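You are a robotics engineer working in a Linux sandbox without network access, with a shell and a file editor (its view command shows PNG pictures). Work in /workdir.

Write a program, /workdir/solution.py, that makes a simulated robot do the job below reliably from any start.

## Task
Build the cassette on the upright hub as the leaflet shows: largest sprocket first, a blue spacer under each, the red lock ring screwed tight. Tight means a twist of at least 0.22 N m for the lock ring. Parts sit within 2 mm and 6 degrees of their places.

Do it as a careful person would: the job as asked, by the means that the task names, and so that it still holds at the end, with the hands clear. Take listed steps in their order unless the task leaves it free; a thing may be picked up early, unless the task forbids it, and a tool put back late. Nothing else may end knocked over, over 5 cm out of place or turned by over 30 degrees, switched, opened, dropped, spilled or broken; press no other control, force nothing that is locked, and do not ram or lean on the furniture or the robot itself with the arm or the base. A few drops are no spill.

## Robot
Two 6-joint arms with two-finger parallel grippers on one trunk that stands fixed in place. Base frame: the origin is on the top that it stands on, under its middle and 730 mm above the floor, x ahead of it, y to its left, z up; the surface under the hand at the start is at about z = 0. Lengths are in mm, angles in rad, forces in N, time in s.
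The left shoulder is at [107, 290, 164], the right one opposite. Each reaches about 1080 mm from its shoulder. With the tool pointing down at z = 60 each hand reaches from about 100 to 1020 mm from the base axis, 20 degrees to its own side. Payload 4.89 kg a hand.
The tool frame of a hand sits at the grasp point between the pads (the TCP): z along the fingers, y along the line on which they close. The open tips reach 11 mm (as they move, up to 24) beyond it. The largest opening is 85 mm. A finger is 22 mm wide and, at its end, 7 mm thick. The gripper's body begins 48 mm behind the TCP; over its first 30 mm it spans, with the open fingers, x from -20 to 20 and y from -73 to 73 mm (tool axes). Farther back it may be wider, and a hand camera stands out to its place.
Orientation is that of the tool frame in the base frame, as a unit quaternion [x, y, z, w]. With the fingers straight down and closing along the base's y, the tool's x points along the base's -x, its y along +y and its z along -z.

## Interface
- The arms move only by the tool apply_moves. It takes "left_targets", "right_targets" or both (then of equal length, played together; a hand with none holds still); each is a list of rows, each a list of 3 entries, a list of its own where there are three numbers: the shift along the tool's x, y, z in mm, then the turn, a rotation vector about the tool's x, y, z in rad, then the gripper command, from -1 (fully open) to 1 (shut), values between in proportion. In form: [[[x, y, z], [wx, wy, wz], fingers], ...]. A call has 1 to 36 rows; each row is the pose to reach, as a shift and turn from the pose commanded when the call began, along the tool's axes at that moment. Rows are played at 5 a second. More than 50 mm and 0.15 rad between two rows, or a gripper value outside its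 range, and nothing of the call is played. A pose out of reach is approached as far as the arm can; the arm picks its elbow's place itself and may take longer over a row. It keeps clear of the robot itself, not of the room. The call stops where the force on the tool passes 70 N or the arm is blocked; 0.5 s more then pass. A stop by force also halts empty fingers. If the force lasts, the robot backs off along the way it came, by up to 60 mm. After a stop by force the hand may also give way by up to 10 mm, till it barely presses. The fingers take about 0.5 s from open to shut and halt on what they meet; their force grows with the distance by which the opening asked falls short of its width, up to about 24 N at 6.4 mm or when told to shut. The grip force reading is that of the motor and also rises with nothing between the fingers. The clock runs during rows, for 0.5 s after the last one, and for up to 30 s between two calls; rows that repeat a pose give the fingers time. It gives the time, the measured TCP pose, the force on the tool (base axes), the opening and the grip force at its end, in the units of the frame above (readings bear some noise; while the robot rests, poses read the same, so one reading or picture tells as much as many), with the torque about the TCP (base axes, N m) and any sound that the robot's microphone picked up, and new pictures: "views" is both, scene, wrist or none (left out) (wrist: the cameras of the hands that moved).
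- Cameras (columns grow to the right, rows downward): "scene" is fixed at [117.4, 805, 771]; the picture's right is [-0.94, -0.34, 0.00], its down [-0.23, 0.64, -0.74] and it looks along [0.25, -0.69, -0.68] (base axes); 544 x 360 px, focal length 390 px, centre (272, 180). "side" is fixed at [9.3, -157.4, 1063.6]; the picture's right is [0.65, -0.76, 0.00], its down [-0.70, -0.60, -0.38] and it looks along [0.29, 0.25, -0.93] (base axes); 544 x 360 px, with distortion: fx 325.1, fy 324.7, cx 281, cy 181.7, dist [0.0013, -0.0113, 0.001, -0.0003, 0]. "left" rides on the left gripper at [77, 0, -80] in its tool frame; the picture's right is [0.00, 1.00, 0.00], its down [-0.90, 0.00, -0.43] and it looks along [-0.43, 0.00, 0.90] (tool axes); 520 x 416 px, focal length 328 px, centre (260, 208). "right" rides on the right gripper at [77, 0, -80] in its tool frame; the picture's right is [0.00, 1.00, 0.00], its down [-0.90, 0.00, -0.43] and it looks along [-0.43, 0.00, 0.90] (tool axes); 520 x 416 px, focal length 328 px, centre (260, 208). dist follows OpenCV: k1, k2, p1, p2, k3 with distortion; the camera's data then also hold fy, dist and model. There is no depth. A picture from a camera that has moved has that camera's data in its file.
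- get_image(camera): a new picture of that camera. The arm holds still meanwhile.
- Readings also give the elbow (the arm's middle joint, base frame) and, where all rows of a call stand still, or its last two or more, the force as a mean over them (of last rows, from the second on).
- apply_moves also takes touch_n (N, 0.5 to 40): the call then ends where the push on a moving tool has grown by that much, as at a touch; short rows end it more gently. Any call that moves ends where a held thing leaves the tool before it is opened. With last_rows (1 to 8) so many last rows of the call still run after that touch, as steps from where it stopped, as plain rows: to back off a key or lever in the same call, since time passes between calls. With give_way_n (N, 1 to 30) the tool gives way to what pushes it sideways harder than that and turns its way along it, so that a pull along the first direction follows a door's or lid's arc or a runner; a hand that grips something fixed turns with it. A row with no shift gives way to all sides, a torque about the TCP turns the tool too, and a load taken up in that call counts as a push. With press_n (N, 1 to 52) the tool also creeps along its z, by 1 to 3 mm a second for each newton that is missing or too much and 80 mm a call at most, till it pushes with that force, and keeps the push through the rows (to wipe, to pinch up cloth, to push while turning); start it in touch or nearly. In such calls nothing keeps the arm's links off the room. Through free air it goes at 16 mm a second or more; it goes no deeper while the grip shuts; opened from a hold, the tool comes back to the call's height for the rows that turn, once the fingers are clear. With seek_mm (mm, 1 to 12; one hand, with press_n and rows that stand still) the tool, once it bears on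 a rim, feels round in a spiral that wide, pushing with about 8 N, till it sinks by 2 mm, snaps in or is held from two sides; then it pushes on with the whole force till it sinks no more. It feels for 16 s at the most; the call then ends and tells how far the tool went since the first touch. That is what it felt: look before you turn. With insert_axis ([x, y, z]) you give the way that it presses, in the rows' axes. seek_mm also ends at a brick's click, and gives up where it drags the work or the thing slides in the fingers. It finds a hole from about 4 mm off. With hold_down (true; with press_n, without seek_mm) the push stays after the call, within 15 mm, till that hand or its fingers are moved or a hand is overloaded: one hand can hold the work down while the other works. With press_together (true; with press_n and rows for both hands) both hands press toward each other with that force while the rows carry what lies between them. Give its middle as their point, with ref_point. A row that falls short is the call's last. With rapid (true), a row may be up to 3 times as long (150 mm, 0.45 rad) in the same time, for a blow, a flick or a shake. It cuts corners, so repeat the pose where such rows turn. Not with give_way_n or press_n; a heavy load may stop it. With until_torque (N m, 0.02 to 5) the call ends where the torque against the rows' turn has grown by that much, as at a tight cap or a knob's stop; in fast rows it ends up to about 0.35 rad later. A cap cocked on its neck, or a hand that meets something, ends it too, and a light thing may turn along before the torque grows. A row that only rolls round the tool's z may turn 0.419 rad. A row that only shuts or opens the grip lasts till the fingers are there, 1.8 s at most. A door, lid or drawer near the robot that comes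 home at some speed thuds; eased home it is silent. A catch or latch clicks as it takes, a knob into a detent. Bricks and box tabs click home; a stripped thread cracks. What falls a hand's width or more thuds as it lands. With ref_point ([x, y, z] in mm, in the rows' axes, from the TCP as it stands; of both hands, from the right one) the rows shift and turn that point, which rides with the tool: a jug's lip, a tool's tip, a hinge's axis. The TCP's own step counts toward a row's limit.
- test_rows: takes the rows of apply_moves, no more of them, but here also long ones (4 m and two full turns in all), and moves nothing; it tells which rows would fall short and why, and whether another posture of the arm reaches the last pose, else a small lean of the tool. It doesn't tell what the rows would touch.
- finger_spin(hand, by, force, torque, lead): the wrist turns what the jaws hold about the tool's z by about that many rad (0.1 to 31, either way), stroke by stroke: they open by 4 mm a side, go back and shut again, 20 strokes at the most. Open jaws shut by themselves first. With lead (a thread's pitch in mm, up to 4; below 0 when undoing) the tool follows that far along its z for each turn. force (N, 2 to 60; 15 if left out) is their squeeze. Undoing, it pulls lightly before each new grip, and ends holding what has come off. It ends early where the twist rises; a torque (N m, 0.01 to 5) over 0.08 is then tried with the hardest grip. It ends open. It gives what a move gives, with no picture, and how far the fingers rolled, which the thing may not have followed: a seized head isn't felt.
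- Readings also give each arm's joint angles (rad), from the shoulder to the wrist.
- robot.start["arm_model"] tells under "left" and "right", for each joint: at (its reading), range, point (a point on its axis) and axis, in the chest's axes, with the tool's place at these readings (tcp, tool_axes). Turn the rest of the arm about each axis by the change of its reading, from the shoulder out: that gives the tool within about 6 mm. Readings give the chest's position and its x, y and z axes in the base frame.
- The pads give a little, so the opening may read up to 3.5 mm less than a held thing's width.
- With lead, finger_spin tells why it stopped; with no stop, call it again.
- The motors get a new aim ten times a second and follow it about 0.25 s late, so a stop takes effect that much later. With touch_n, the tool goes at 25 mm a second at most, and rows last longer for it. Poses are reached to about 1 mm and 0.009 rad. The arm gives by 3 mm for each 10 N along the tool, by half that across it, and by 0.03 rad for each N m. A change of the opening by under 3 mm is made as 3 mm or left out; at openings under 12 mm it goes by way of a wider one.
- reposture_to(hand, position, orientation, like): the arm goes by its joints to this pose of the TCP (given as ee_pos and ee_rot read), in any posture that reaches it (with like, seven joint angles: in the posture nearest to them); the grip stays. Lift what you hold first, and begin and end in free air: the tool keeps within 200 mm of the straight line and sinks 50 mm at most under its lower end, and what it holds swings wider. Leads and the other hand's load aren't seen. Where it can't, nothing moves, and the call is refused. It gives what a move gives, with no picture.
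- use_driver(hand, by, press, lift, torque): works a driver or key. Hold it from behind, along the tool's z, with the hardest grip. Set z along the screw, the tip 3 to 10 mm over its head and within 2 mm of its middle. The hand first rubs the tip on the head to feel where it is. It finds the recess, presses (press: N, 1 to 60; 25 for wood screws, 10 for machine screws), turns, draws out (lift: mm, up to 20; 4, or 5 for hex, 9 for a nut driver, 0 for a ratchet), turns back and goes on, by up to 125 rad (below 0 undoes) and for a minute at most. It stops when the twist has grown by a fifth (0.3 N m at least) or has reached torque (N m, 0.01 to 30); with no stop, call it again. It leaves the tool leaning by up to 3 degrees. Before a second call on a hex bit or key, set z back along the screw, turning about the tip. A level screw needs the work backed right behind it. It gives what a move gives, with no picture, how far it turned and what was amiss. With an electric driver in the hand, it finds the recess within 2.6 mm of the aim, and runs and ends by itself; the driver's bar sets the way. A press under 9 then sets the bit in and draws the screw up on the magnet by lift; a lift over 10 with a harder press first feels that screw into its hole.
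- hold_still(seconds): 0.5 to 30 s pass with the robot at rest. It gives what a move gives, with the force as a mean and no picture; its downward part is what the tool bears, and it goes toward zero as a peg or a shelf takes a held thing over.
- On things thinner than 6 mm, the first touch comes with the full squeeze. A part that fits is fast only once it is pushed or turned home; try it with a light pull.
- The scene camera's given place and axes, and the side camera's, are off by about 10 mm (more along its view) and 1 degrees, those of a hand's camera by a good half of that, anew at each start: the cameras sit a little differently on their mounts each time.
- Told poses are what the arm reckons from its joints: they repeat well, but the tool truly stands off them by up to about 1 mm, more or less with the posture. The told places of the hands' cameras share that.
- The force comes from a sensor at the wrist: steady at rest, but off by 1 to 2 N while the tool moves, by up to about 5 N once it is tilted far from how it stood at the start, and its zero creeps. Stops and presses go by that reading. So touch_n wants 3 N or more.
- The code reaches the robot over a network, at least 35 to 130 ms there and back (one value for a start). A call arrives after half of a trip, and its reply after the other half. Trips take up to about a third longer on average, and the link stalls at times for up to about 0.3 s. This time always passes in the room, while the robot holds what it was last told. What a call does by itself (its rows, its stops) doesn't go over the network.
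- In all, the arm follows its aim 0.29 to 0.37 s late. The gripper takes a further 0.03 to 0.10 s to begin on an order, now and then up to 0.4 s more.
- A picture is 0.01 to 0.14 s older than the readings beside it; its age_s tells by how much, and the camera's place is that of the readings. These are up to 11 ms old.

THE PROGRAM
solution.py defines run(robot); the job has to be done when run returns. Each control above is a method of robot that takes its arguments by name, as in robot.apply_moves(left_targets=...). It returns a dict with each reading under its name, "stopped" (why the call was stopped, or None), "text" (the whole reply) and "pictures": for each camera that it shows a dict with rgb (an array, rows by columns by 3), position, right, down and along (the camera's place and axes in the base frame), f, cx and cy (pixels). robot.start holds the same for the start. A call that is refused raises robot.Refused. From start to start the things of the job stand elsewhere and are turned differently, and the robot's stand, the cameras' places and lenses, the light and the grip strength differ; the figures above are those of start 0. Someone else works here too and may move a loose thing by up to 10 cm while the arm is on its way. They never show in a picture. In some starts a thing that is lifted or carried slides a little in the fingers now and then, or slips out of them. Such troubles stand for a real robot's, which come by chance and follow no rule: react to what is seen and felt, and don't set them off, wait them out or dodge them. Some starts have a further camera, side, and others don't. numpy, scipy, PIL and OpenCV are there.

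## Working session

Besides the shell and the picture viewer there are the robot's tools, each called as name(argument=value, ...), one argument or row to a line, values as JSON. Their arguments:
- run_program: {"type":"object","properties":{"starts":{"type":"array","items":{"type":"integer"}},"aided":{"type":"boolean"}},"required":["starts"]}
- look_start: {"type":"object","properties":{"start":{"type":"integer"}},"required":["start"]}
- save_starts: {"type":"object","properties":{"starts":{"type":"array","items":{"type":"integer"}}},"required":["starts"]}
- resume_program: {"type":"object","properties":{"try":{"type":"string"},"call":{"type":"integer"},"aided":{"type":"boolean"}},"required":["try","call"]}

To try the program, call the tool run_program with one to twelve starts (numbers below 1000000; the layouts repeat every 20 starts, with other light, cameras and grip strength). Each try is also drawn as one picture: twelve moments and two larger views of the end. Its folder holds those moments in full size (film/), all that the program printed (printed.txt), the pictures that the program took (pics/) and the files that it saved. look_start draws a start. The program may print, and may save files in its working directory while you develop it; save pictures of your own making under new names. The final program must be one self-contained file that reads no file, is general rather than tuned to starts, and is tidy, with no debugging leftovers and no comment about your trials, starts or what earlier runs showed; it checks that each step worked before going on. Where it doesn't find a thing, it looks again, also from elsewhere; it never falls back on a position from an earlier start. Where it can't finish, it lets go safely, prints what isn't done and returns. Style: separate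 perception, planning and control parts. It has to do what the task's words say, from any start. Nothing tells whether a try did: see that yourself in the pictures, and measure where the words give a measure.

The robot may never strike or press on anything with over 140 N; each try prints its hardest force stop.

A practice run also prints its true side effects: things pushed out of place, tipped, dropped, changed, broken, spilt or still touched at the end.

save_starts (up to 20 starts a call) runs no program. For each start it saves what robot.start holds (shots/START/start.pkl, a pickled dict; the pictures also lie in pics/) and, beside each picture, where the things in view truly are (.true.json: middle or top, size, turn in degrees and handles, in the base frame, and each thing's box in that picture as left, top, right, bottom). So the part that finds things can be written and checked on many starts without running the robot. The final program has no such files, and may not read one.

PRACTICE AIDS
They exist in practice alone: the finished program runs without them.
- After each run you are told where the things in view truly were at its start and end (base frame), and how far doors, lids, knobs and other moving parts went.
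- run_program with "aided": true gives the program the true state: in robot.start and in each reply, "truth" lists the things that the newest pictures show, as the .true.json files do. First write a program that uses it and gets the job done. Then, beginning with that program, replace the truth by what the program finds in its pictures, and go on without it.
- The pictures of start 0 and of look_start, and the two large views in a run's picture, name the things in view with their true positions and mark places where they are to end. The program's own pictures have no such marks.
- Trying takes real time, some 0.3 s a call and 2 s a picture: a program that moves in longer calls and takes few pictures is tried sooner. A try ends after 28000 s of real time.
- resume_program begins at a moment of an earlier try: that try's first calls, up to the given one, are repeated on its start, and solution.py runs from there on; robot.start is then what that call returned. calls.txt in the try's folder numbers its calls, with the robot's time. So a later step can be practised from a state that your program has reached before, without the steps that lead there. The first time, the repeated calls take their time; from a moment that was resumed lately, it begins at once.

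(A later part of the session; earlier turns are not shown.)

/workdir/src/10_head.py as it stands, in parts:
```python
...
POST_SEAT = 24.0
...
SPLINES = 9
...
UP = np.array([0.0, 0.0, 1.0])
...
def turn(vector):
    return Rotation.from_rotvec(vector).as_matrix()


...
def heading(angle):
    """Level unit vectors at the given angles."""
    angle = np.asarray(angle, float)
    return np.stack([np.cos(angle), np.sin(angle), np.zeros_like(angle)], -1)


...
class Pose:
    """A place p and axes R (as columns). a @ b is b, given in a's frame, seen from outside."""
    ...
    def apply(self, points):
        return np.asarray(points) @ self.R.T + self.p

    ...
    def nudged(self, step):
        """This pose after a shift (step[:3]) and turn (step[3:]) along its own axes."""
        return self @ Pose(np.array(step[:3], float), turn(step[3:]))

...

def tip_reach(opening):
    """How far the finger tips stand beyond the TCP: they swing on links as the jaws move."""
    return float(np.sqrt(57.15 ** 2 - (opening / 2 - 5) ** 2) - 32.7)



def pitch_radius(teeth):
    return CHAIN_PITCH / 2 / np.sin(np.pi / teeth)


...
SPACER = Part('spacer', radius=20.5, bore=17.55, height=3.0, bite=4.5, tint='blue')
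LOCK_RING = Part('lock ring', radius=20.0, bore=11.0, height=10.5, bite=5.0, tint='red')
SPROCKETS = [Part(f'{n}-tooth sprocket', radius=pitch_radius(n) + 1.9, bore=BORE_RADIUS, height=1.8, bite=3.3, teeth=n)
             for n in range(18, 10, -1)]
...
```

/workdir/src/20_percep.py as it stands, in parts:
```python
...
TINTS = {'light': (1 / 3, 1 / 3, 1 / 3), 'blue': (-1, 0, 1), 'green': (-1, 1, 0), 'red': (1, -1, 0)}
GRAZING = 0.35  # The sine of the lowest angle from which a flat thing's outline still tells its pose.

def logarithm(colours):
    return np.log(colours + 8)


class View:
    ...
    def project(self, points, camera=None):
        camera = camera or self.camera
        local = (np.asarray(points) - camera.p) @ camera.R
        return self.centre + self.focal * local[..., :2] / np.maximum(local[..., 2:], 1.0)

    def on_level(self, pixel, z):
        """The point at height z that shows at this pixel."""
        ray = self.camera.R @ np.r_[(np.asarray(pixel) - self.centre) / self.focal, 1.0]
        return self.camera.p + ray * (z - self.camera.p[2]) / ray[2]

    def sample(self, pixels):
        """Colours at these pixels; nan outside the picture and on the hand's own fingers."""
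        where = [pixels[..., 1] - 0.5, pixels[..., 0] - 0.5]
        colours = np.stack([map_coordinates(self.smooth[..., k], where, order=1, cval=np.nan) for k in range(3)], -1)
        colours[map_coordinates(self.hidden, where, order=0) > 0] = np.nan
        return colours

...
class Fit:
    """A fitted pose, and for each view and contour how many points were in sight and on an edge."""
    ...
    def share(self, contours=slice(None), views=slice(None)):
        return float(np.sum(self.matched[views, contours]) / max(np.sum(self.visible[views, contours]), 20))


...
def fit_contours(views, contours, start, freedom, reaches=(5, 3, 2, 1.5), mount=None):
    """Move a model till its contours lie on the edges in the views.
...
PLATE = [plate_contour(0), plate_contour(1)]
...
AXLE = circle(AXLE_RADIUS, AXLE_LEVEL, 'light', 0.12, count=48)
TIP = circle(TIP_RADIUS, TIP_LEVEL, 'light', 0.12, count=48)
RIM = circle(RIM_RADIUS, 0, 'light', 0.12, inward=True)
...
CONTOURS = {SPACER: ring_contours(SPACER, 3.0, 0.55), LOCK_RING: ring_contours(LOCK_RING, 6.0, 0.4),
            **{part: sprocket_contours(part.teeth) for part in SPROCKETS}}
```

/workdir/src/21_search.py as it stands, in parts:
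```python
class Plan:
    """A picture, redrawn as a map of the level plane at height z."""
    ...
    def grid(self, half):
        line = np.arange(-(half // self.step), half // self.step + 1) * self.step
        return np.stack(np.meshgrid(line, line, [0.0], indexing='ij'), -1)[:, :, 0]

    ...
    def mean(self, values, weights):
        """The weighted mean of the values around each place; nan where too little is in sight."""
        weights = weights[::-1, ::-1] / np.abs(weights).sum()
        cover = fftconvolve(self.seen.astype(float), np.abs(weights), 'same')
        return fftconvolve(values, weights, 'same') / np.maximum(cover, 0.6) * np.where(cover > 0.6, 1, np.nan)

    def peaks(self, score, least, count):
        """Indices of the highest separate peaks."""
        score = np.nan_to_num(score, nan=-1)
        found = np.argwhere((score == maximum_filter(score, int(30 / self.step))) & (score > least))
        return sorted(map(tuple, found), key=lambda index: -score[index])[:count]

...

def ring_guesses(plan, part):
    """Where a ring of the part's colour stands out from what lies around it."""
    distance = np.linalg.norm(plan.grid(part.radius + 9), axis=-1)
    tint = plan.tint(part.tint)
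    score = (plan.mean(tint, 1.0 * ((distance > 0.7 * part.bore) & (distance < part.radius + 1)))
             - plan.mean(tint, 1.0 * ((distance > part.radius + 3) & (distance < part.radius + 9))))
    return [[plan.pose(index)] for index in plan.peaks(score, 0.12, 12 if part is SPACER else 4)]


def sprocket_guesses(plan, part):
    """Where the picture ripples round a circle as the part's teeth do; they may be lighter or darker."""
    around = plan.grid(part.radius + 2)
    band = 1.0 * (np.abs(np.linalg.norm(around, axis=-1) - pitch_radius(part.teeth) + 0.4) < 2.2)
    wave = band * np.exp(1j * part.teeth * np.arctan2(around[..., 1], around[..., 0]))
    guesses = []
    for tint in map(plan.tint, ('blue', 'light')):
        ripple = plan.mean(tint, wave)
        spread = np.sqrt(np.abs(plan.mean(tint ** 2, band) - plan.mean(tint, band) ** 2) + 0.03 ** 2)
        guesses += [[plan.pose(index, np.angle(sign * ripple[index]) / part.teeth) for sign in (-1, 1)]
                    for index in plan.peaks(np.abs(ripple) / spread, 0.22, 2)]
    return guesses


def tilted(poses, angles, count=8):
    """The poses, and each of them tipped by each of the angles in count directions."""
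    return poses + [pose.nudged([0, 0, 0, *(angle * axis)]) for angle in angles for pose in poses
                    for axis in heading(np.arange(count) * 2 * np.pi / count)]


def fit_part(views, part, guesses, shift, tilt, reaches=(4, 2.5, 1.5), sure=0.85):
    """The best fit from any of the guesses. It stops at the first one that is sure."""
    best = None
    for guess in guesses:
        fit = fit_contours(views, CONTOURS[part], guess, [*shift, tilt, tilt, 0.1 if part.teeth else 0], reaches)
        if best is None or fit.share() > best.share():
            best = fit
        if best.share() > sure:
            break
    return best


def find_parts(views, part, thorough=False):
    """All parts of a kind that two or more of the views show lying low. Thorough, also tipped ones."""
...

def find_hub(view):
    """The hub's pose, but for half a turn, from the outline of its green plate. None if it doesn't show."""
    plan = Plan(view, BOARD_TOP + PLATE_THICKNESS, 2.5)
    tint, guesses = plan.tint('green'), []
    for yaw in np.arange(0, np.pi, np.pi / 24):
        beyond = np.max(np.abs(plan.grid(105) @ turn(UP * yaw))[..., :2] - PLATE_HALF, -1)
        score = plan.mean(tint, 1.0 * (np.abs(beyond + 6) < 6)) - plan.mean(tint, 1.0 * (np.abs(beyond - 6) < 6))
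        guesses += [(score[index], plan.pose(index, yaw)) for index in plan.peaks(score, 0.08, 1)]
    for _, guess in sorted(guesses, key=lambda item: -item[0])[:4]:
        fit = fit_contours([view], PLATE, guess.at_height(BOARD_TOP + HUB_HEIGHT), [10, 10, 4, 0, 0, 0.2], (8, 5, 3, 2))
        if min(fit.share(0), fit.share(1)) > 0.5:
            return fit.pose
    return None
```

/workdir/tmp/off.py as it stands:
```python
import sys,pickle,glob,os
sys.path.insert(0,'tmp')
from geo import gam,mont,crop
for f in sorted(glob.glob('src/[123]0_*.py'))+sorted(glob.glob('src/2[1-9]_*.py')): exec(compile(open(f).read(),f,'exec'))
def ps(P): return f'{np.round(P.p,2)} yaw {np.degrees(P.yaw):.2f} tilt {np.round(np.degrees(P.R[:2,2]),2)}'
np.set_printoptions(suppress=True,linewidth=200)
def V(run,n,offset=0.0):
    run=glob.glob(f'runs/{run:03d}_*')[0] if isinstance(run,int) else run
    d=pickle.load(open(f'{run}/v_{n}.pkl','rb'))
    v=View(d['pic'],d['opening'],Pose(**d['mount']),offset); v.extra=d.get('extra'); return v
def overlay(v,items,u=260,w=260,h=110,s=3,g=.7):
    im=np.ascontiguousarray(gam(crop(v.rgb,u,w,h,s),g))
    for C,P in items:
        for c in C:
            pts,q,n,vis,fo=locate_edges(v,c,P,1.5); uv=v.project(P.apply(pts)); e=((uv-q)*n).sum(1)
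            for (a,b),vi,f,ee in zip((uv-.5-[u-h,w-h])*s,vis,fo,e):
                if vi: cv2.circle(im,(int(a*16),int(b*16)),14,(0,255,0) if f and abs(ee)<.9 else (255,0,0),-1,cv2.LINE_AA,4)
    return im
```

View /workdir/tmp/a.png

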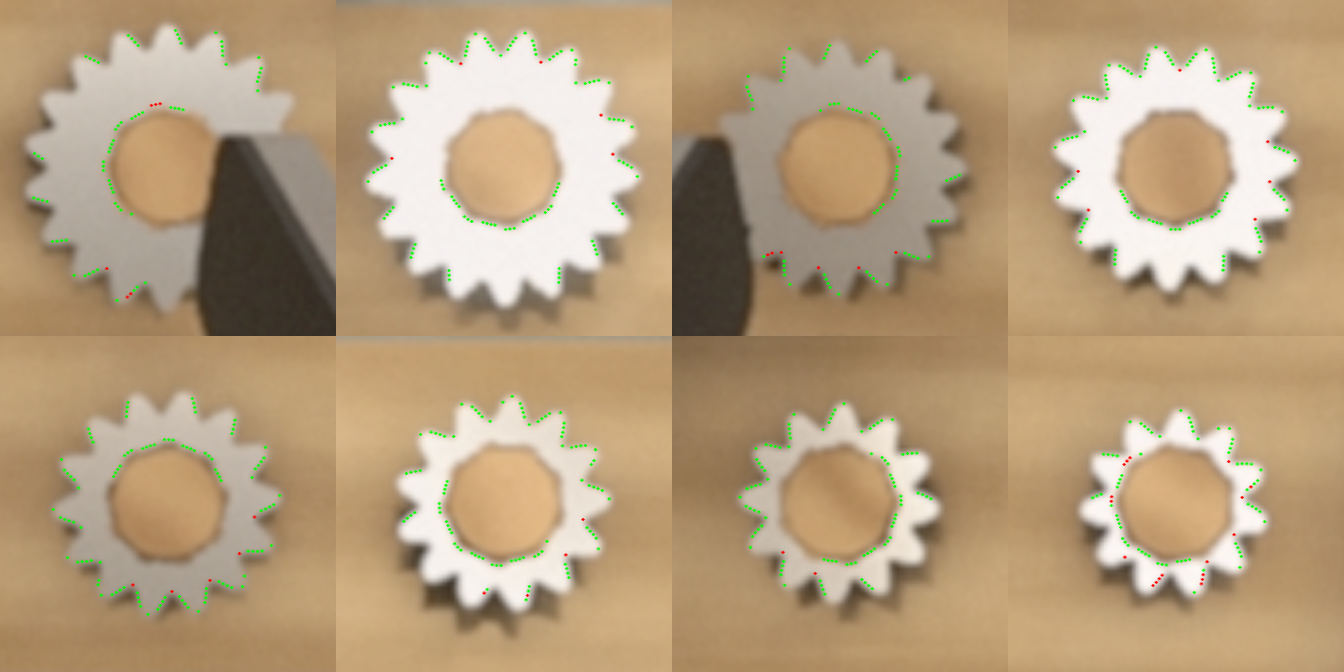

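```bash
cd /workdir && python - <<'E'
s=open('src/21_search.py').read()
s=s.replace('''        ripple = plan.mean(tint, wave)
        spread = np.sqrt(np.abs(plan.mean(tint ** 2, band) - plan.mean(tint, band) ** 2) + 0.03 ** 2)
''','''        level = plan.mean(tint, band)
        ripple = plan.mean(tint, wave) - level * plan.mean(plan.seen, wave)
        spread = np.sqrt(np.abs(plan.mean(tint ** 2, band) - level ** 2) + 0.03 ** 2)
''').replace("fftconvolve(values, weights, 'same') / np","fftconvolve(1.0 * values, weights, 'same') / np")
open('src/21_search.py','w').write(s)
E
cat > tmp/tfind.py <<'E'
exec(open('tmp/off.py').read())
import time
for s in sys.argv[1:]:
    d=f'runs/011_start{s}'; out=[]; t0=time.time()
    for side,parts in (('left',[SPACER,LOCK_RING]),('right',SPROCKETS)):
        vs=[V(d,f'sur{side}{i}') for i in range(3)]
        for p in parts:
            t=time.time(); F=find_parts(vs,p,thorough=p is LOCK_RING)
            sh=[round(fit_part(vs,p,[f],(1,1,1),.1).share(),2) for f in F]
            out.append(f'{p.name[:2]}:{len(F)} {min(sh or [0])}'+(f' {[ps(f) for f in F]}' if len(F)!=1 and p is not SPACER else ''))
    print(s,' | '.join(out),f'{time.time()-t0:.0f}s')
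E
export OMP_NUM_THREADS=1; time (python tmp/tfind.py 1 2 4 5 6 7 & python tmp/tfind.py 10 12 13 15 16 18; wait)
cat > tmp/t.py <<'E'
exec(open('tmp/off.py').read())
d='runs/011_start5'
vs=[V(d,f'surleft{i}') for i in range(3)]
p=LOCK_RING; ims=[]
P=Pose(np.array([401,503,18.]),turn([-.85,0,0]))
f=fit_part(vs,p,[P],(5,5,5),.2); print(ps(f.pose),f.visible,f.matched)
for v in vs:
    G=ring_guesses(Plan(v,24,1.5),p); print([g[0].p for g in G])
    for g in G:
        fits=[fit_part([v],p,[q],(5,5,10),.2) for q in tilted(g,(.4,.8))]
        print([(ps(x.pose),round(x.share(),2)) for x in sorted(fits,key=Fit.share)[::-1][:2]])
E
python tmp/t.py
```

```text
10 sp:8 0.66 | lo:1 0.8 | 18:2 0.66 ['[417.22 -40.09  26.75] yaw -9.87 tilt [-0.01  1.23]', '[ 214.95 -144.05   22.13] yaw 4.53 tilt [4.69 7.35]'] | 17:2 0.66 ['[ 213.42 -146.19   25.8 ] yaw -9.30 tilt [-0.18 -0.26]', '[ 416.68 -251.92   26.54] yaw -7.41 tilt [ 1.61 -0.8 ]'] | 16:3 0.6 ['[ 418.04 -250.34   26.1 ] yaw -10.74 tilt [-0.79 -0.87]', '[ 211.91 -145.19   24.  ] yaw 3.75 tilt [ 3.94 -3.71]', '[ 315.84 -146.67   27.69] yaw -6.64 tilt [-4.38  6.6 ]'] | 15:2 0.61 ['[ 315.46 -145.47   26.53] yaw 9.31 tilt [-0.66  0.2 ]', '[ 419.85 -249.15   28.28] yaw 10.58 tilt [ 2.69 -0.96]'] | 14:3 0.63 ['[ 417.65 -144.96   26.06] yaw 3.89 tilt [0.29 1.39]', '[214.74 -40.28  26.82] yaw 10.24 tilt [-3.66 -0.85]', '[ 312.83 -145.12   29.88] yaw -2.17 tilt [-8.64  1.16]'] | 13:3 0.6 ['[212.86 -41.04  25.71] yaw -4.62 tilt [-0.28  0.58]', '[ 316.24 -249.05   27.03] yaw 3.44 tilt [-2.13 -5.19]', '[ 416.58 -145.24   23.42] yaw -10.69 tilt [11.52  2.4 ]'] | 12:3 0.61 ['[ 315.93 -250.54   26.1 ] yaw 12.31 tilt [-1.08  0.89]', '[212.88 -41.72  24.58] yaw 1.51 tilt [-2.66  6.53]', '[315.7  -42.48  28.12] yaw 5.78 tilt [-6.44  3.42]'] | 11:2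 0.71 ['[315.14 -40.59  26.69] yaw -3.33 tilt [-0.28  0.81]', '[ 316.11 -250.     22.48] yaw 6.98 tilt [ -4.23 -12.36]'] 10s
12 sp:8 0.78 | lo:1 0.91 | 18:2 0.6 ['[417.32 -40.33  26.48] yaw 9.80 tilt [-0.34 -0.02]', '[ 215.05 -145.6    29.28] yaw -0.82 tilt [-4.86  0.47]'] | 17:3 0.58 ['[ 212.98 -144.67   26.69] yaw -9.63 tilt [-0.17 -0.32]', '[ 415.04 -251.92   27.12] yaw -8.02 tilt [ 2.22 -2.81]', '[416.53 -41.7   26.87] yaw -4.01 tilt [2.   5.58]'] | 16:2 0.63 ['[ 416.79 -250.1    27.06] yaw -11.09 tilt [ 0.19 -0.87]', '[ 316.24 -145.62   29.8 ] yaw -4.57 tilt [-8.33  1.06]'] | 15:3 0.63 ['[ 314.86 -144.9    26.93] yaw 8.89 tilt [-0.36 -0.31]', '[ 417.37 -143.47   28.44] yaw -3.40 tilt [-1.46 -6.03]', '[ 419.04 -251.38   28.67] yaw -9.88 tilt [ 4.32 -1.56]'] | 14:3 0.61 ['[ 417.04 -145.32   26.68] yaw 3.58 tilt [-0.34 -1.18]', '[ 312.43 -144.89   30.56] yaw -3.59 tilt [-8.02  0.26]', '[214.93 -40.51  27.66] yaw 5.97 tilt [-4.75  0.47]'] | 13:2 0.72 ['[213.31 -39.69  26.77] yaw -5.02 tilt [-0.45  1.2 ]', '[ 413.66 -145.49   32.27] yaw -10.20 tilt [-15.61  -2.58]'] | 12:3 0.64 ['[ 314.71 -249.88   26.72] yaw 11.78 tilt [ 0.01 -0.23]', '[315.05 -39.36  28.2 ] yaw -10.22 tilt [  1.17 -12.74]', '[214.27 -40.57  26.13] yaw -1.76 tilt [-5.78  5.65]'] | 11:2 0.61 ['[315.28 -40.14  27.3 ] yaw -3.81 tilt [-0.62  0.71]', '[ 313.62 -248.69   26.3 ] yaw 0.44 tilt [ 5.29 -7.01]'] 9s
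13 sp:8 0.81 | lo:1 0.91 | 18:2 0.62 ['[417.36 -39.69  26.11] yaw -9.97 tilt [-0.24  0.27]', '[ 214.76 -143.33   27.74] yaw 3.99 tilt [-3.65 -0.05]'] | 17:3 0.6 ['[ 213.12 -145.22   26.  ] yaw -9.60 tilt [ 0.03 -1.04]', '[416.25 -39.93  24.52] yaw -1.17 tilt [5.74 3.36]', '[ 415.56 -249.87   21.94] yaw 10.90 tilt [-7.83 -0.47]'] | 16:2 0.64 ['[ 417.76 -249.91   25.73] yaw -10.81 tilt [-0.33 -0.91]', '[ 316.02 -145.5    28.38] yaw -5.38 tilt [-7.01  5.62]'] | 15:3 0.6 ['[ 315.22 -144.85   26.43] yaw 8.99 tilt [-0.41 -1.25]', '[ 419.09 -143.5    25.46] yaw -5.62 tilt [-0.63 -2.  ]', '[ 416.53 -249.09   25.01] yaw 2.54 tilt [ 4.83 -3.92]'] | 14:3 0.63 ['[ 417.49 -144.75   25.64] yaw 3.83 tilt [-0.28 -0.26]', '[ 312.79 -144.     29.27] yaw -1.85 tilt [-6.82  1.1 ]', '[214.39 -40.66  26.57] yaw 6.49 tilt [-3.46  2.56]'] | 13:2 0.73 ['[212.93 -39.98  25.77] yaw -4.80 tilt [-0.2   0.52]', '[ 414.14 -145.08   31.3 ] yaw -9.82 tilt [-15.23  -3.68]'] | 12:3 0.62 ['[ 315.32 -250.26   25.42] yaw 12.04 tilt [-0.1  -1.23]', '[314.85 -39.19  27.77] yaw -9.00 tilt [  3.42 -10.74]', '[213.57 -40.83  25.03] yaw -1.13 tilt [-5.62  5.73]'] | 11:2 0.71 ['[315.24 -39.94  26.81] yaw -3.48 tilt [0.03 0.35]', '[ 315.97 -250.23   22.  ] yaw 10.67 tilt [-10.54  -7.7 ]'] 8s
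15 sp:8 0.79 | lo:1 0.99 | 18:2 0.62 ['[416.55 -39.18  26.51] yaw -9.86 tilt [-0.18  0.46]', '[ 213.65 -144.97   26.64] yaw 0.92 tilt [-3.99  2.31]'] | 17:1 0.86 | 16:2 0.59 ['[ 417.28 -249.47   25.69] yaw -10.75 tilt [-0.37 -1.29]', '[ 315.68 -145.29   28.32] yaw -5.01 tilt [-6.89  4.21]'] | 15:1 0.96 | 14:3 0.64 ['[ 416.91 -144.21   26.12] yaw 3.84 tilt [-0.49 -0.32]', '[ 312.17 -143.67   29.8 ] yaw -1.91 tilt [-8.66  2.24]', '[213.63 -40.75  27.12] yaw 5.81 tilt [-3.2   3.72]'] | 13:2 0.7 ['[212.33 -39.73  26.07] yaw -4.72 tilt [-0.3   0.37]', '[ 413.6  -144.22   31.75] yaw -9.46 tilt [-15.2   -2.25]'] | 12:3 0.63 ['[212.94 -39.13  24.29] yaw -6.99 tilt [-9.29 -2.01]', '[313.94 -38.75  27.54] yaw -8.32 tilt [ 3.96 -8.75]', '[ 314.89 -249.86   25.44] yaw 11.85 tilt [ 0.01 -0.6 ]'] | 11:2 0.69 ['[314.53 -39.54  26.87] yaw -3.47 tilt [-0.5  0.5]', '[ 315.44 -249.23   22.88] yaw 7.53 tilt [ -3.6  -11.71]'] 10s
16 sp:8 0.78 | lo:1 0.95 | 18:2 0.61 ['[417.14 -40.16  26.04] yaw 9.72 tilt [-0.52  0.46]', '[ 214.3  -141.59   25.47] yaw 4.84 tilt [-1.4  4.9]'] | 17:2 0.63 ['[ 212.94 -144.36   26.13] yaw -9.55 tilt [-0.2   0.54]', '[ 416.05 -252.11   26.48] yaw -6.56 tilt [2.32 1.94]'] | 16:3 0.6 ['[ 416.73 -250.03   26.25] yaw -11.15 tilt [ 0.4  -0.56]', '[ 315.5  -143.24   29.1 ] yaw 0.89 tilt [-5.77 -5.61]', '[ 210.96 -144.66   28.83] yaw 0.49 tilt [-4.2 -0. ]'] | 15:2 0.63 ['[ 314.81 -144.58   26.68] yaw 8.88 tilt [-0.62  0.33]', '[ 418.28 -143.67   27.26] yaw -5.44 tilt [-3.56 -4.56]'] | 14:2 0.69 ['[ 416.96 -145.06   26.02] yaw 3.53 tilt [ 0.21 -0.46]', '[ 312.82 -146.36   29.42] yaw -6.11 tilt [-5.71 -4.66]'] | 13:2 0.69 ['[213.19 -39.42  26.02] yaw -5.19 tilt [-0.61  0.8 ]', '[ 413.63 -145.45   31.77] yaw -10.49 tilt [-15.08  -2.11]'] | 12:2 0.61 ['[ 314.48 -249.72   25.97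] yaw 11.79 tilt [ 0.04 -0.24]', '[315.42 -39.35  27.86] yaw -12.90 tilt [ -3.11 -11.18]'] | 11:2 0.73 ['[315.2  -40.03  27.02] yaw -4.04 tilt [-1.21  0.33]', '[ 315.37 -249.62   23.17] yaw 10.74 tilt [-11.59  -7.09]'] 8s
18 sp:8 0.71 | lo:1 0.92 | 18:2 0.65 ['[417.36 -39.77  26.81] yaw -9.89 tilt [-0.58  1.27]', '[ 215.25 -143.15   23.29] yaw 4.71 tilt [3.39 6.77]'] | 17:3 0.62 ['[ 213.64 -145.39   26.21] yaw -9.22 tilt [-0.1  0.1]', '[414.47 -40.56  30.74] yaw -0.55 tilt [-7.8  -1.08]', '[ 415.32 -250.2    24.78] yaw -9.89 tilt [ -5.02 -10.01]'] | 16:2 0.59 ['[ 418.06 -249.86   25.82] yaw -10.74 tilt [-0.47 -1.62]', '[ 316.56 -146.03   28.9 ] yaw -5.45 tilt [-6.44  4.31]'] | 15:2 0.67 ['[ 315.61 -144.96   26.67] yaw 9.25 tilt [-0.38  0.23]', '[ 417.7  -146.14   26.24] yaw 9.33 tilt [1.68 6.14]'] | 14:2 0.66 ['[ 417.7  -144.62   26.3 ] yaw 3.79 tilt [-0.43  0.69]', '[ 313.11 -144.18   30.13] yaw -1.83 tilt [-8.21  2.61]'] | 13:3 0.63 ['[213.29 -40.36  26.13] yaw -4.67 tilt [-0.18  0.67]', '[ 316.29 -249.07   26.07] yaw 2.41 tilt [ 5.8  -7.85]', '[ 416.54 -145.04   23.89] yaw -11.07 tilt [9.71 2.53]'] | 12:2 0.62 ['[ 315.87 -249.9    26.49] yaw 11.94 tilt [ 0.06 -0.39]', '[213.87 -40.67  24.84] yaw -2.57 tilt [-7.17  3.76]'] | 11:2 0.68 ['[315.31 -40.16  26.67] yaw -3.45 tilt [-0.48  0.57]', '[ 316.12 -249.38   23.43] yaw 7.92 tilt [ -6.36 -10.47]'] 10s
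1 sp:8 0.82 | lo:1 0.94 | 18:2 0.64 ['[416.8  -40.43  25.48] yaw 9.78 tilt [-0.16  0.65]', '[ 214.22 -145.94   21.94] yaw -1.09 tilt [ 6.96 -4.5 ]'] | 17:3 0.64 ['[ 212.3  -144.68   25.97] yaw -9.68 tilt [0.02 0.21]', '[ 414.8  -252.2    27.36] yaw -7.86 tilt [4.2  0.12]', '[413.58 -41.75  29.94] yaw -1.48 tilt [-9.47 -2.68]'] | 16:3 0.61 ['[ 416.26 -250.44   25.9 ] yaw 11.24 tilt [0.41 0.11]', '[ 209.92 -143.47   27.13] yaw 2.91 tilt [-2.37  2.63]', '[ 315.53 -145.82   28.6 ] yaw -5.08 tilt [-7.59  2.33]'] | 15:2 0.61 ['[ 314.26 -145.     26.2 ] yaw 8.77 tilt [-0.19  0.09]', '[ 417.43 -143.48   25.7 ] yaw -4.45 tilt [-0.82 -1.19]'] | 14:2 0.71 ['[ 416.47 -145.47   25.94] yaw 3.46 tilt [-0.68 -0.88]', '[ 311.79 -145.38   30.05] yaw -4.08 tilt [-8.38 -0.98]'] | 13:2 0.71 ['[ 412.89 -145.83   31.97] yaw -10.57 tilt [-17.48  -2.04]', '[212.69 -39.57  25.58] yaw -5.15 tilt [-0.44  0.77]'] | 12:3 0.62 ['[ 313.94 -250.16   25.84] yaw 11.65 tilt [ 0.62 -0.73]', '[213.68 -40.74  25.6 ] yaw -1.33 tilt [-5.01  5.71]', '[314.92 -39.44  27.34] yaw -12.37 tilt [ -2.05 -12.94]'] | 11:2 0.7 ['[314.81 -40.23  26.35] yaw -3.96 tilt [-0.88  0.72]', '[ 314.55 -249.89   22.53] yaw 9.55 tilt [-9.41 -9.18]'] 9s
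2 sp:8 0.8 | lo:1 0.97 | 18:2 0.62 ['[466.55 -90.78  26.64] yaw 9.60 tilt [-0.34  0.44]', '[ 264.55 -195.86   30.29] yaw -0.90 tilt [-6.18 -3.38]'] | 17:1 0.84 | 16:2 0.59 ['[ 465.67 -300.4    27.67] yaw 11.06 tilt [ 0.81 -0.16]', '[ 364.32 -193.91   29.43] yaw 1.47 tilt [-4.84 -7.56]'] | 15:3 0.63 ['[ 363.97 -195.04   27.75] yaw 8.78 tilt [-0.19  0.78]', '[ 467.53 -194.15   27.84] yaw -5.59 tilt [-2.48 -2.64]', '[ 465.14 -302.88   28.4 ] yaw -4.78 tilt [-2.77 -2.45]'] | 14:1 0.93 | 13:2 0.69 ['[262.47 -89.58  26.75] yaw -5.11 tilt [-0.52  1.4 ]', '[ 462.78 -196.05   32.76] yaw -10.80 tilt [-15.76  -1.9 ]'] | 12:2 0.61 ['[ 363.77 -300.02   27.48] yaw 11.63 tilt [ 0.97 -0.48]', '[366.23 -91.62  26.5 ] yaw 7.98 tilt [4.28 3.43]'] | 11:2 0.7 ['[364.48 -90.35  27.72] yaw -3.88 tilt [-1.    0.51]', '[ 364.4  -299.89   23.43] yaw 9.99 tilt [-11.01  -9.25]'] 9s
4 sp:8 0.77 | lo:1 0.95 | 18:1 0.88 | 17:2 0.64 ['[ 262.13 -144.2    26.04] yaw -9.56 tilt [-0.32  1.44]', '[ 464.42 -252.12   27.6 ] yaw -7.85 tilt [ 3.03 -1.7 ]'] | 16:1 0.88 | 15:1 0.83 | 14:2 0.61 ['[ 466.47 -145.58   26.41] yaw 3.56 tilt [-0.26 -1.92]', '[ 362.06 -146.14   29.81] yaw -5.83 tilt [-6.54 -3.06]'] | 13:2 0.6 ['[262.75 -39.36  26.84] yaw -4.76 tilt [-1.94  1.75]', '[ 364.41 -251.8    26.7 ] yaw -9.38 tilt [0.92 4.15]'] | 12:1 0.87 | 11:2 0.66 ['[364.8  -39.87  26.06] yaw -4.21 tilt [-1.35  1.29]', '[ 365.   -249.64   24.74] yaw 10.36 tilt [-10.37  -7.73]'] 11s
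5 sp:8 0.62 | lo:0 0 [] | 18:2 0.6 ['[416.49 -41.    26.85] yaw 9.79 tilt [-0.1   1.39]', '[ 214.11 -146.44   21.84] yaw 0.12 tilt [ 8.18 -2.11]'] | 17:2 0.62 ['[ 212.42 -145.76   26.6 ] yaw -9.31 tilt [0.04 0.49]', '[ 415.24 -253.04   26.39] yaw -7.21 tilt [ 2.17 -2.77]'] | 16:1 0.94 | 15:3 0.56 ['[ 314.39 -145.72   27.12] yaw 9.08 tilt [-0.6   0.79]', '[ 417.83 -147.6    24.48] yaw -12.56 tilt [5.36 1.53]', '[ 415.39 -249.5    26.53] yaw 4.15 tilt [ 2.54 -7.34]'] | 14:2 0.59 ['[ 416.58 -145.68   26.33] yaw 3.84 tilt [1.7  0.66]', '[ 314.16 -144.99   26.37] yaw 1.36 tilt [ 1.7  -9.29]'] | 13:2 0.67 ['[212.32 -40.78  26.45] yaw -4.88 tilt [-0.14  0.73]', '[ 413.5  -145.1    30.71] yaw -9.16 tilt [-11.94   2.37]'] | 12:3 0.59 ['[ 314.16 -250.71   26.61] yaw 11.90 tilt [-0.02  0.17]', '[314.6  -40.57  28.6 ] yaw -11.43 tilt [-1.05 -9.98]', '[213.15 -40.85  25.51] yaw -4.45 tilt [-8.33  1.73]'] | 11:2 0.63 ['[314.5  -41.06  27.47] yaw -3.66 tilt [-1.13  1.35]', '[ 314.6  -248.65   32.4 ] yaw 3.45 tilt [6.5  5.27]'] 10s
6 sp:8 0.78 | lo:1 0.97 | 18:1 0.73 | 17:1 0.69 | 16:1 0.7 | 15:1 0.74 | 14:1 0.71 | 13:1 0.61 | 12:1 0.8 | 11:2 0.57 ['[365.13 -40.41  29.51] yaw -3.96 tilt [0.57 1.06]', '[ 363.55 -249.09   25.59] yaw 1.73 tilt [  4.75 -13.37]'] 14s
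7 sp:8 0.78 | lo:1 0.91 | 18:2 0.65 ['[417.36 -39.94  27.08] yaw -10.03 tilt [-0.1   0.46]', '[ 214.94 -142.93   23.32] yaw 4.27 tilt [3.9  6.84]'] | 17:2 0.67 ['[ 213.45 -144.95   26.84] yaw -9.44 tilt [-0.18 -0.03]', '[414.22 -40.8   31.51] yaw -0.85 tilt [-9.2  -1.48]'] | 16:3 0.6 ['[ 417.59 -249.85   26.89] yaw -11.08 tilt [ 0.15 -0.36]', '[ 214.04 -144.86   25.17] yaw 11.51 tilt [-6.9  -1.69]', '[ 316.37 -145.62   29.74] yaw -5.14 tilt [-7.39  4.12]'] | 15:2 0.63 ['[ 315.33 -144.79   27.41] yaw 9.05 tilt [-0.72 -0.22]', '[ 417.58 -252.68   27.5 ] yaw -5.62 tilt [-0.69 -3.15]'] | 14:3 0.57 ['[ 316.07 -144.88   24.17] yaw 8.35 tilt [-10.18  -4.99]', '[ 417.42 -144.82   27.06] yaw 3.77 tilt [-0.13 -0.5 ]', '[214.8  -41.08  27.95] yaw 5.57 tilt [-2.95  3.8 ]'] | 13:2 0.61 ['[213.34 -39.93  26.69] yaw -4.87 tilt [-0.44  0.62]', '[ 416.13 -144.52   24.  ] yaw -9.33 tilt [11.69 -0.99]'] | 12:3 0.59 ['[ 315.33 -249.94   26.69] yaw 12.09 tilt [-0.   -0.16]', '[213.89 -39.7   24.62] yaw -5.69 tilt [-9.05  0.73]', '[314.54 -39.35  28.33] yaw -6.79 tilt [ 4.96 -5.9 ]'] | 11:2 0.75 ['[315.37 -40.08  27.69] yaw -3.71 tilt [-1.28  0.72]', '[ 316.01 -249.73   24.13] yaw 10.18 tilt [-8.37 -6.94]'] 9s
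[399.84 505.06  11.91] yaw 0.24 tilt [-0.53 43.03] [[ 0  0]
 [72 30]
 [ 0  0]] [[ 0  0]
 [72 25]
 [ 0  0]]
[array([500.03341525,  90.24223307,  24.        ]), array([527.03341525,  90.24223307,  24.        ]), array([419.03341525, -40.25776693,  24.        ])]
[('[502.49  89.32  29.57] yaw 1.18 tilt [17.02 -8.75]', 0.23), ('[500.66  88.84  29.34] yaw 1.90 tilt [  9.38 -17.1 ]', 0.22)]
[('[526.2   87.88  23.57] yaw 1.41 tilt [26.79 31.51]', 0.25), ('[523.02  90.84  27.55] yaw 1.46 tilt [-47.51  -3.3 ]', 0.23)]
[('[421.51 -40.65  24.87] yaw -1.36 tilt [  8.42 -17.92]', 0.22), ('[421.75 -40.35  24.83] yaw 0.00 tilt [  8.87 -16.53]', 0.2)]
[array([399.67372909, 493.72327447,  24.        ])]
[('[399.3  498.56  27.38] yaw 4.96 tilt [ 0.04 32.97]', 0.57), ('[399.05 498.63  26.25] yaw 0.25 tilt [-1.2  33.07]', 0.56)]
[array([396.82303495, 487.1460133 ,  24.        ])]
[('[397.15 490.31  23.12] yaw -1.85 tilt [ -3.51 -56.17]', 0.41), ('[399.75 487.01  21.37] yaw 2.68 tilt [-18.36 -13.1 ]', 0.18)]
real	1m2.533s
user	1m51.931s
sys	0m5.784s
```

```bash
cd /workdir && python - <<'E'
s=open('src/21_search.py').read()
a=s.index('def ring_guesses'); b=s.index('def find_hub')
s=s[:a]+'''def ring_guesses(plan, part):
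    """Scores and poses where a ring of the part's colour stands out from what lies around it."""
    distance = np.linalg.norm(plan.grid(part.radius + 9), axis=-1)
    tint = plan.tint(part.tint)
    score = (plan.mean(tint, 1.0 * ((distance > 0.7 * part.bore) & (distance < part.radius + 1)))
             - plan.mean(tint, 1.0 * ((distance > part.radius + 3) & (distance < part.radius + 9))))
    return [(score[index], [plan.pose(index)]) for index in plan.peaks(score, 0.12, 12 if part is SPACER else 3)]


def sprocket_guesses(plan, part):
    """Scores and poses where the picture ripples round a circle as the part's teeth do, lighter or darker."""
    around = plan.grid(part.radius + 2)
    band = 1.0 * (np.abs(np.linalg.norm(around, axis=-1) - pitch_radius(part.teeth) + 0.4) < 2.2)
    wave = band * np.exp(1j * part.teeth * np.arctan2(around[..., 1], around[..., 0]))
    guesses = []
    for tint in map(plan.tint, ('blue', 'light')):
        level = plan.mean(tint, band)
        ripple = plan.mean(tint, wave) - level * plan.mean(plan.seen, wave)
        score = np.abs(ripple) / np.sqrt(np.abs(plan.mean(tint ** 2, band) - level ** 2) + 0.03 ** 2)
        guesses += [(score[index], [plan.pose(index, np.angle(sign * ripple[index]) / part.teeth) for sign in (-1, 1)])
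                    for index in plan.peaks(score, 0.25, 2)]
    return guesses


def tilted(poses, angles, count=8):
    """The poses, and each of them tipped by each of the angles in count directions."""
    return poses + [pose.nudged([0, 0, 0, *(angle * axis)]) for angle in angles for pose in poses
                    for axis in heading(np.arange(count) * 2 * np.pi / count)]


def fit_part(views, part, guesses, shift, tilt, reaches=(4, 2.5, 1.5), sure=0.85):
    """The best fit from any of the guesses. It stops at the first one that is sure."""
    best = None
    for guess in guesses:
        fit = fit_contours(views, CONTOURS[part], guess, [*shift, tilt, tilt, 0.1 if part.teeth else 0], reaches)
        if best is None or fit.share() > best.share():
            best = fit
        if best.share() > sure:
            break
    return best


def confirm_part(views, view, part, guesses):
    """The pose of a part guessed in one view, if two or more of the views show it lying low."""
    for angles in ((), (0.25, 0.5) if part.teeth else (0.4, 0.8)):
        fits = sorted((fit_part([view], part, [guess], (5, 5, 10), 0.2) for guess in tilted(guesses, angles)),
                      key=Fit.share, reverse=True)
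        depths = [Pose(view.on_level(view.project(fit.pose.p), z), fit.pose.R)
                  for z in (26, 18, 10, 34, 2) for fit in fits[:4] if fit.share() > 0.5]
        fit = fit_part(views, part, depths, (5, 5, 5), 0.2)
        if fit and fit.share() > 0.58 and np.sum(fit.matched.sum(1) > 35) > 1 and -3 < fit.pose.p[2] < 50:
            return fit.pose
    return None


def find_parts(views, parts):
    """The loose parts of these kinds, each as its kind and pose. Of two guesses at one place the better counts."""
    guesses, found, tried = [], [], []
    for view in views:
        plan = Plan(view, POST_SEAT, 1.5)
        guesses += [(score, view, part, poses) for part in parts
                    for score, poses in (sprocket_guesses if part.teeth else ring_guesses)(plan, part)]
    for _, view, part, poses in sorted(guesses, key=lambda guess: -guess[0]):
        taken = [pose for kind, pose in found if kind.tint == part.tint and apart(pose, poses[0]) < 20]
        if not taken and sum(apart(pose, poses[0]) < 20 for pose in tried) < 4:
            tried.append(poses[0])
            pose = confirm_part(views, view, part, poses)
            if pose and not any(kind is part and apart(pose, other) < 10 for kind, other in found):
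                found.append((part, pose))
    return found


'''+s[b:]
open('src/21_search.py','w').write(s)
s=open('src/10_head.py').read()
s=s.replace('''

def tip_reach(''','''

def apart(one, other):
    """The level distance between two poses."""
    return float(np.linalg.norm((one.p - other.p)[:2]))


def tip_reach(''').replace("32.7)\n\n\n\n","32.7)\n\n\n")
open('src/10_head.py','w').write(s)
E
sed -i 's/^GRAZING = 0.35/GRAZING = 0.22/' src/20_percep.py
cat > tmp/tfind.py <<'E'
exec(open('tmp/off.py').read())
import time
S={18:(417,-40,-90),17:(213,-145,-73),16:(417,-250,-56),15:(315,-145,-39),14:(417,-145,-22),13:(213,-40,-5),12:(315,-250,12),11:(315,-40,29)}
for s in sys.argv[1:]:
    d=f'runs/011_start{s}'; out=[]; t0=time.time(); sh={'2':(50,-50),'4':(50,0),'6':(50,0)}.get(s,(0,0))
    for side in ('left','right'):
        vs=[V(d,f'sur{side}{i}') for i in range(3)]
        F=find_parts(vs,[SPACER,LOCK_RING,*SPROCKETS])
        out.append(f'{side} sp {sum(k is SPACER for k,_ in F)} ring {[ps(p) for k,p in F if k is LOCK_RING]} '+' '.join(f"{k.teeth}{'' if np.linalg.norm(p.p[:2]-S[k.teeth][:2]-sh)<4 else '!'+ps(p)}" for k,p in sorted(F,key=lambda x:x[0].teeth) if k.teeth))
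    print(s,' | '.join(out),f'{time.time()-t0:.0f}s')
E
export OMP_NUM_THREADS=1; time (python tmp/tfind.py 1 2 4 5 6 7 & python tmp/tfind.py 10 12 13 15 16 18; wait); grep -hE '^(left|right) ' runs/011_start*/printed.txt | awk '{print $1,$2,$3,$4,$5}' | tr '\n' ';'
```

```text
1 left sp 8 ring ['[354.87 382.26  23.1 ] yaw 0.00 tilt [0.54 0.29]']  | right sp 0 ring [] 11 12 13 14 15 16 17 18 25s
2 left sp 8 ring ['[536.55 300.33  12.74] yaw -0.02 tilt [16.16  0.42]']  | right sp 0 ring [] 11 12 13 14 15 16 17 18 21s
4 left sp 8 ring ['[366.11 488.59  21.45] yaw -0.00 tilt [0.03 0.27]']  | right sp 0 ring [] 11 12 13 14 15 16 17 18 22s
5 left sp 8 ring ['[399.49 504.5   13.46] yaw -0.15 tilt [-0.3 42. ]']  | right sp 0 ring [] 11 12 13 14 15 16 17 18 24s
6 left sp 8 ring ['[404.5  510.77  12.  ] yaw -0.16 tilt [ 0.94 29.93]']  | right sp 0 ring [] 11 12 13![261.   -35.7   18.33] yaw -5.59 tilt [ 0.06 -1.11] 14 15 16 17 18 22s
7 left sp 8 ring ['[390.   370.72  21.71] yaw -0.02 tilt [-1.13  1.03]']  | right sp 0 ring [] 11 12 13 14 15 16 17 18 16s
10 left sp 8 ring ['[317.53 464.6   23.29] yaw 0.02 tilt [-2.39  2.85]']  | right sp 0 ring [] 11 12 13 14 15 16 17 18 24s
12 left sp 8 ring ['[362.82 434.38  22.4 ] yaw -0.00 tilt [-0.83  1.53]']  | right sp 0 ring [] 11 12 13 14 15 16 17 18 22s
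13 left sp 8 ring ['[329.98 458.22  22.36] yaw 0.02 tilt [0.82 1.18]']  | right sp 0 ring [] 11 12 13 14 15 16 17 18 24s
15 left sp 8 ring ['[384.11 509.85  15.11] yaw 0.01 tilt [ 0.14 29.04]']  | right sp 0 ring [] 11 12 13 14 15 16 17 18 25s
16 left sp 8 ring ['[368.8  360.08  22.69] yaw -0.01 tilt [-0.97 -0.06]']  | right sp 0 ring [] 11 12 13 14 15 16 17 18 23s
18 left sp 8 ring ['[378.47 389.81  22.95] yaw 0.00 tilt [0.29 0.95]']  | right sp 0 ring [] 11 12 13 14 15 16 17 18 17s
right [334.65 94.95 133.11] yaw;left [334.87 95.15 133.98] yaw;right [335.11 95.06 134.27] yaw;left [336.07 95.07 133.45] yaw;right [334.99 95.05 134.13] yaw;left [335.25 95.51 133.38] yaw;right [335.41 95.13 134.08] yaw;left [334.97 94.78 133.99] yaw;right [334.37 95.41 133.49] yaw;left [334.79 94.74 133.97] yaw;right [334.77 95.1 133.45] yaw;left [334.81 94.9 134.76] yaw;right [335.94 95.38 133.39] yaw;left [335.77 95.44 134.12] yaw;right [384.64 45.1 134.35] yaw;left [385.11 45.13 133.79] yaw;right [384.42 95.36 133.82] yaw;left [384.57 94.89 133.58] yaw;right [334.85 93.97 134.62] yaw;left [334.54 95.2 133.51] yaw;right [384.52 95.26 134.39] yaw;left [385.35 95.22 134. ];right [335.52 95.21 133.47] yaw;left [335.93 94.8 134.19] yaw;
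real	2m15.073s
user	4m12.868s
sys	0m11.324s
```

```bash
cd /workdir && cat >> src/21_search.py <<'E'


def ninth_harmonic(view, pose, radius, z=0.0):
    """For each colour, the size and phase of a ninefold ripple round a circle about the pose."""
    angles = np.arange(180) * 2 * np.pi / 180
    logs = logarithm(view.sample(view.project(pose.apply(heading(angles) * radius + UP * z))))
    seen = ~np.isnan(logs[:, 0])
    waves = np.outer(angles[seen], [0, 1, 2, 3, SPLINES])
    terms = np.linalg.lstsq(np.c_[np.cos(waves), np.sin(waves)], logs[seen], rcond=None)[0]
    return terms[4] + 1j * terms[9]
E
cat > tmp/t.py <<'E'
exec(open('tmp/off.py').read())
S={18:(417,-40,-90),17:(213,-145,-73),16:(417,-250,-56),15:(315,-145,-39),14:(417,-145,-22),13:(213,-40,-5),12:(315,-250,12),11:(315,-40,29)}
for s in '1 2 4 5 6 7 10 12'.split():
    d=f'runs/011_start{s}'; sh=np.array({'2':(50,-50),'4':(50,0),'6':(50,0)}.get(s,(0,0)))
    vs=[V(d,f'surright{i}') for i in range(3)]; out=[]
    for p in SPROCKETS:
        P=Pose.level([*(S[p.teeth][:2]+sh),26.3],np.radians(S[p.teeth][2]))
        f=fit_part(vs[2:],p,[P],(5,5,2),.02); h=ninth_harmonic(vs[2],f.pose,16.9)
        z=np.sum(h**2); out.append(f'{np.degrees(np.angle(z)/18):5.1f}({np.sqrt(abs(z)):.2f}{"+" if h[2].real>0 else "-"})')
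    H=find_hub(V(d,'hub')); v=V(d,'calright0'); H=fit_contours([v],[*PLATE,AXLE,TIP,RIM],H,[8,8,1,0,0,.1],(12,8,5,3,2)).pose
    print(s,' '.join(out),'hub',round(np.degrees(H.yaw)),np.round(ninth_harmonic(v,H,16.8,-3).mean(),2))
v=V(10,'r18pre'); f=fit_part([v],SPROCKETS[0],[Pose.level([417,-40,25.8],-np.pi/2)],(5,5,2),.02); h=ninth_harmonic(v,f.pose,16.9); print(np.round(h,3),np.degrees(np.angle(np.sum(h**2))/18))
E
python tmp/t.py
```

```text
1  -0.0(0.11-)  -0.1(0.17-)   0.4(0.10-)   0.4(0.22-)  -0.1(0.22-)  -0.2(0.24-)  -0.1(0.27-)   0.2(0.29-) hub 91 (0.29-0.01j)
2  -0.6(0.11-)   0.2(0.22-)  -0.2(0.09-)  -0.5(0.19-)   0.2(0.21-)  -0.3(0.20-)  -0.4(0.25-)  -0.2(0.18-) hub 90 (0.37+0j)
4   0.2(0.12-)   0.3(0.22-)   0.8(0.15-)  -0.0(0.30-)   0.4(0.27-)  -0.2(0.25-)   0.2(0.33-)  -0.4(0.33-) hub 90 (0.39+0.01j)
5  -0.0(0.15-)   0.4(0.19-)   0.1(0.10-)  -0.3(0.27-)   0.1(0.23-)  -0.1(0.28-)   0.0(0.31-)   0.2(0.30-) hub 90 (0.45-0j)
6  -0.4(0.13-)  -0.1(0.20-)   0.0(0.08-)  -0.1(0.26-)   0.3(0.21-)  -0.4(0.25-)   0.1(0.29-)  -0.7(0.26-) hub 90 (0.42-0.01j)
7  -0.4(0.10-)  -0.1(0.11-)   0.1(0.07-)   0.0(0.17-)  -0.2(0.16-)  -0.2(0.17-)  -0.2(0.18-)  -0.3(0.16-) hub 90 (0.32+0.01j)
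10   0.6(0.14-)   0.0(0.17-)   0.7(0.09-)  -0.1(0.26-)   0.0(0.20-)  -0.2(0.24-)   0.1(0.24-)  -0.3(0.23-) hub 90 (0.41+0j)
12   0.1(0.14-)   0.1(0.17-)  -0.0(0.10-)   0.2(0.27-)  -0.3(0.26-)  -0.2(0.28-)  -0.0(0.27-)  -0.3(0.27-) hub 90 (0.45+0.01j)
[-0.365-0.009j -0.461-0.012j -0.61 -0.007j] 0.11501993959709517
```

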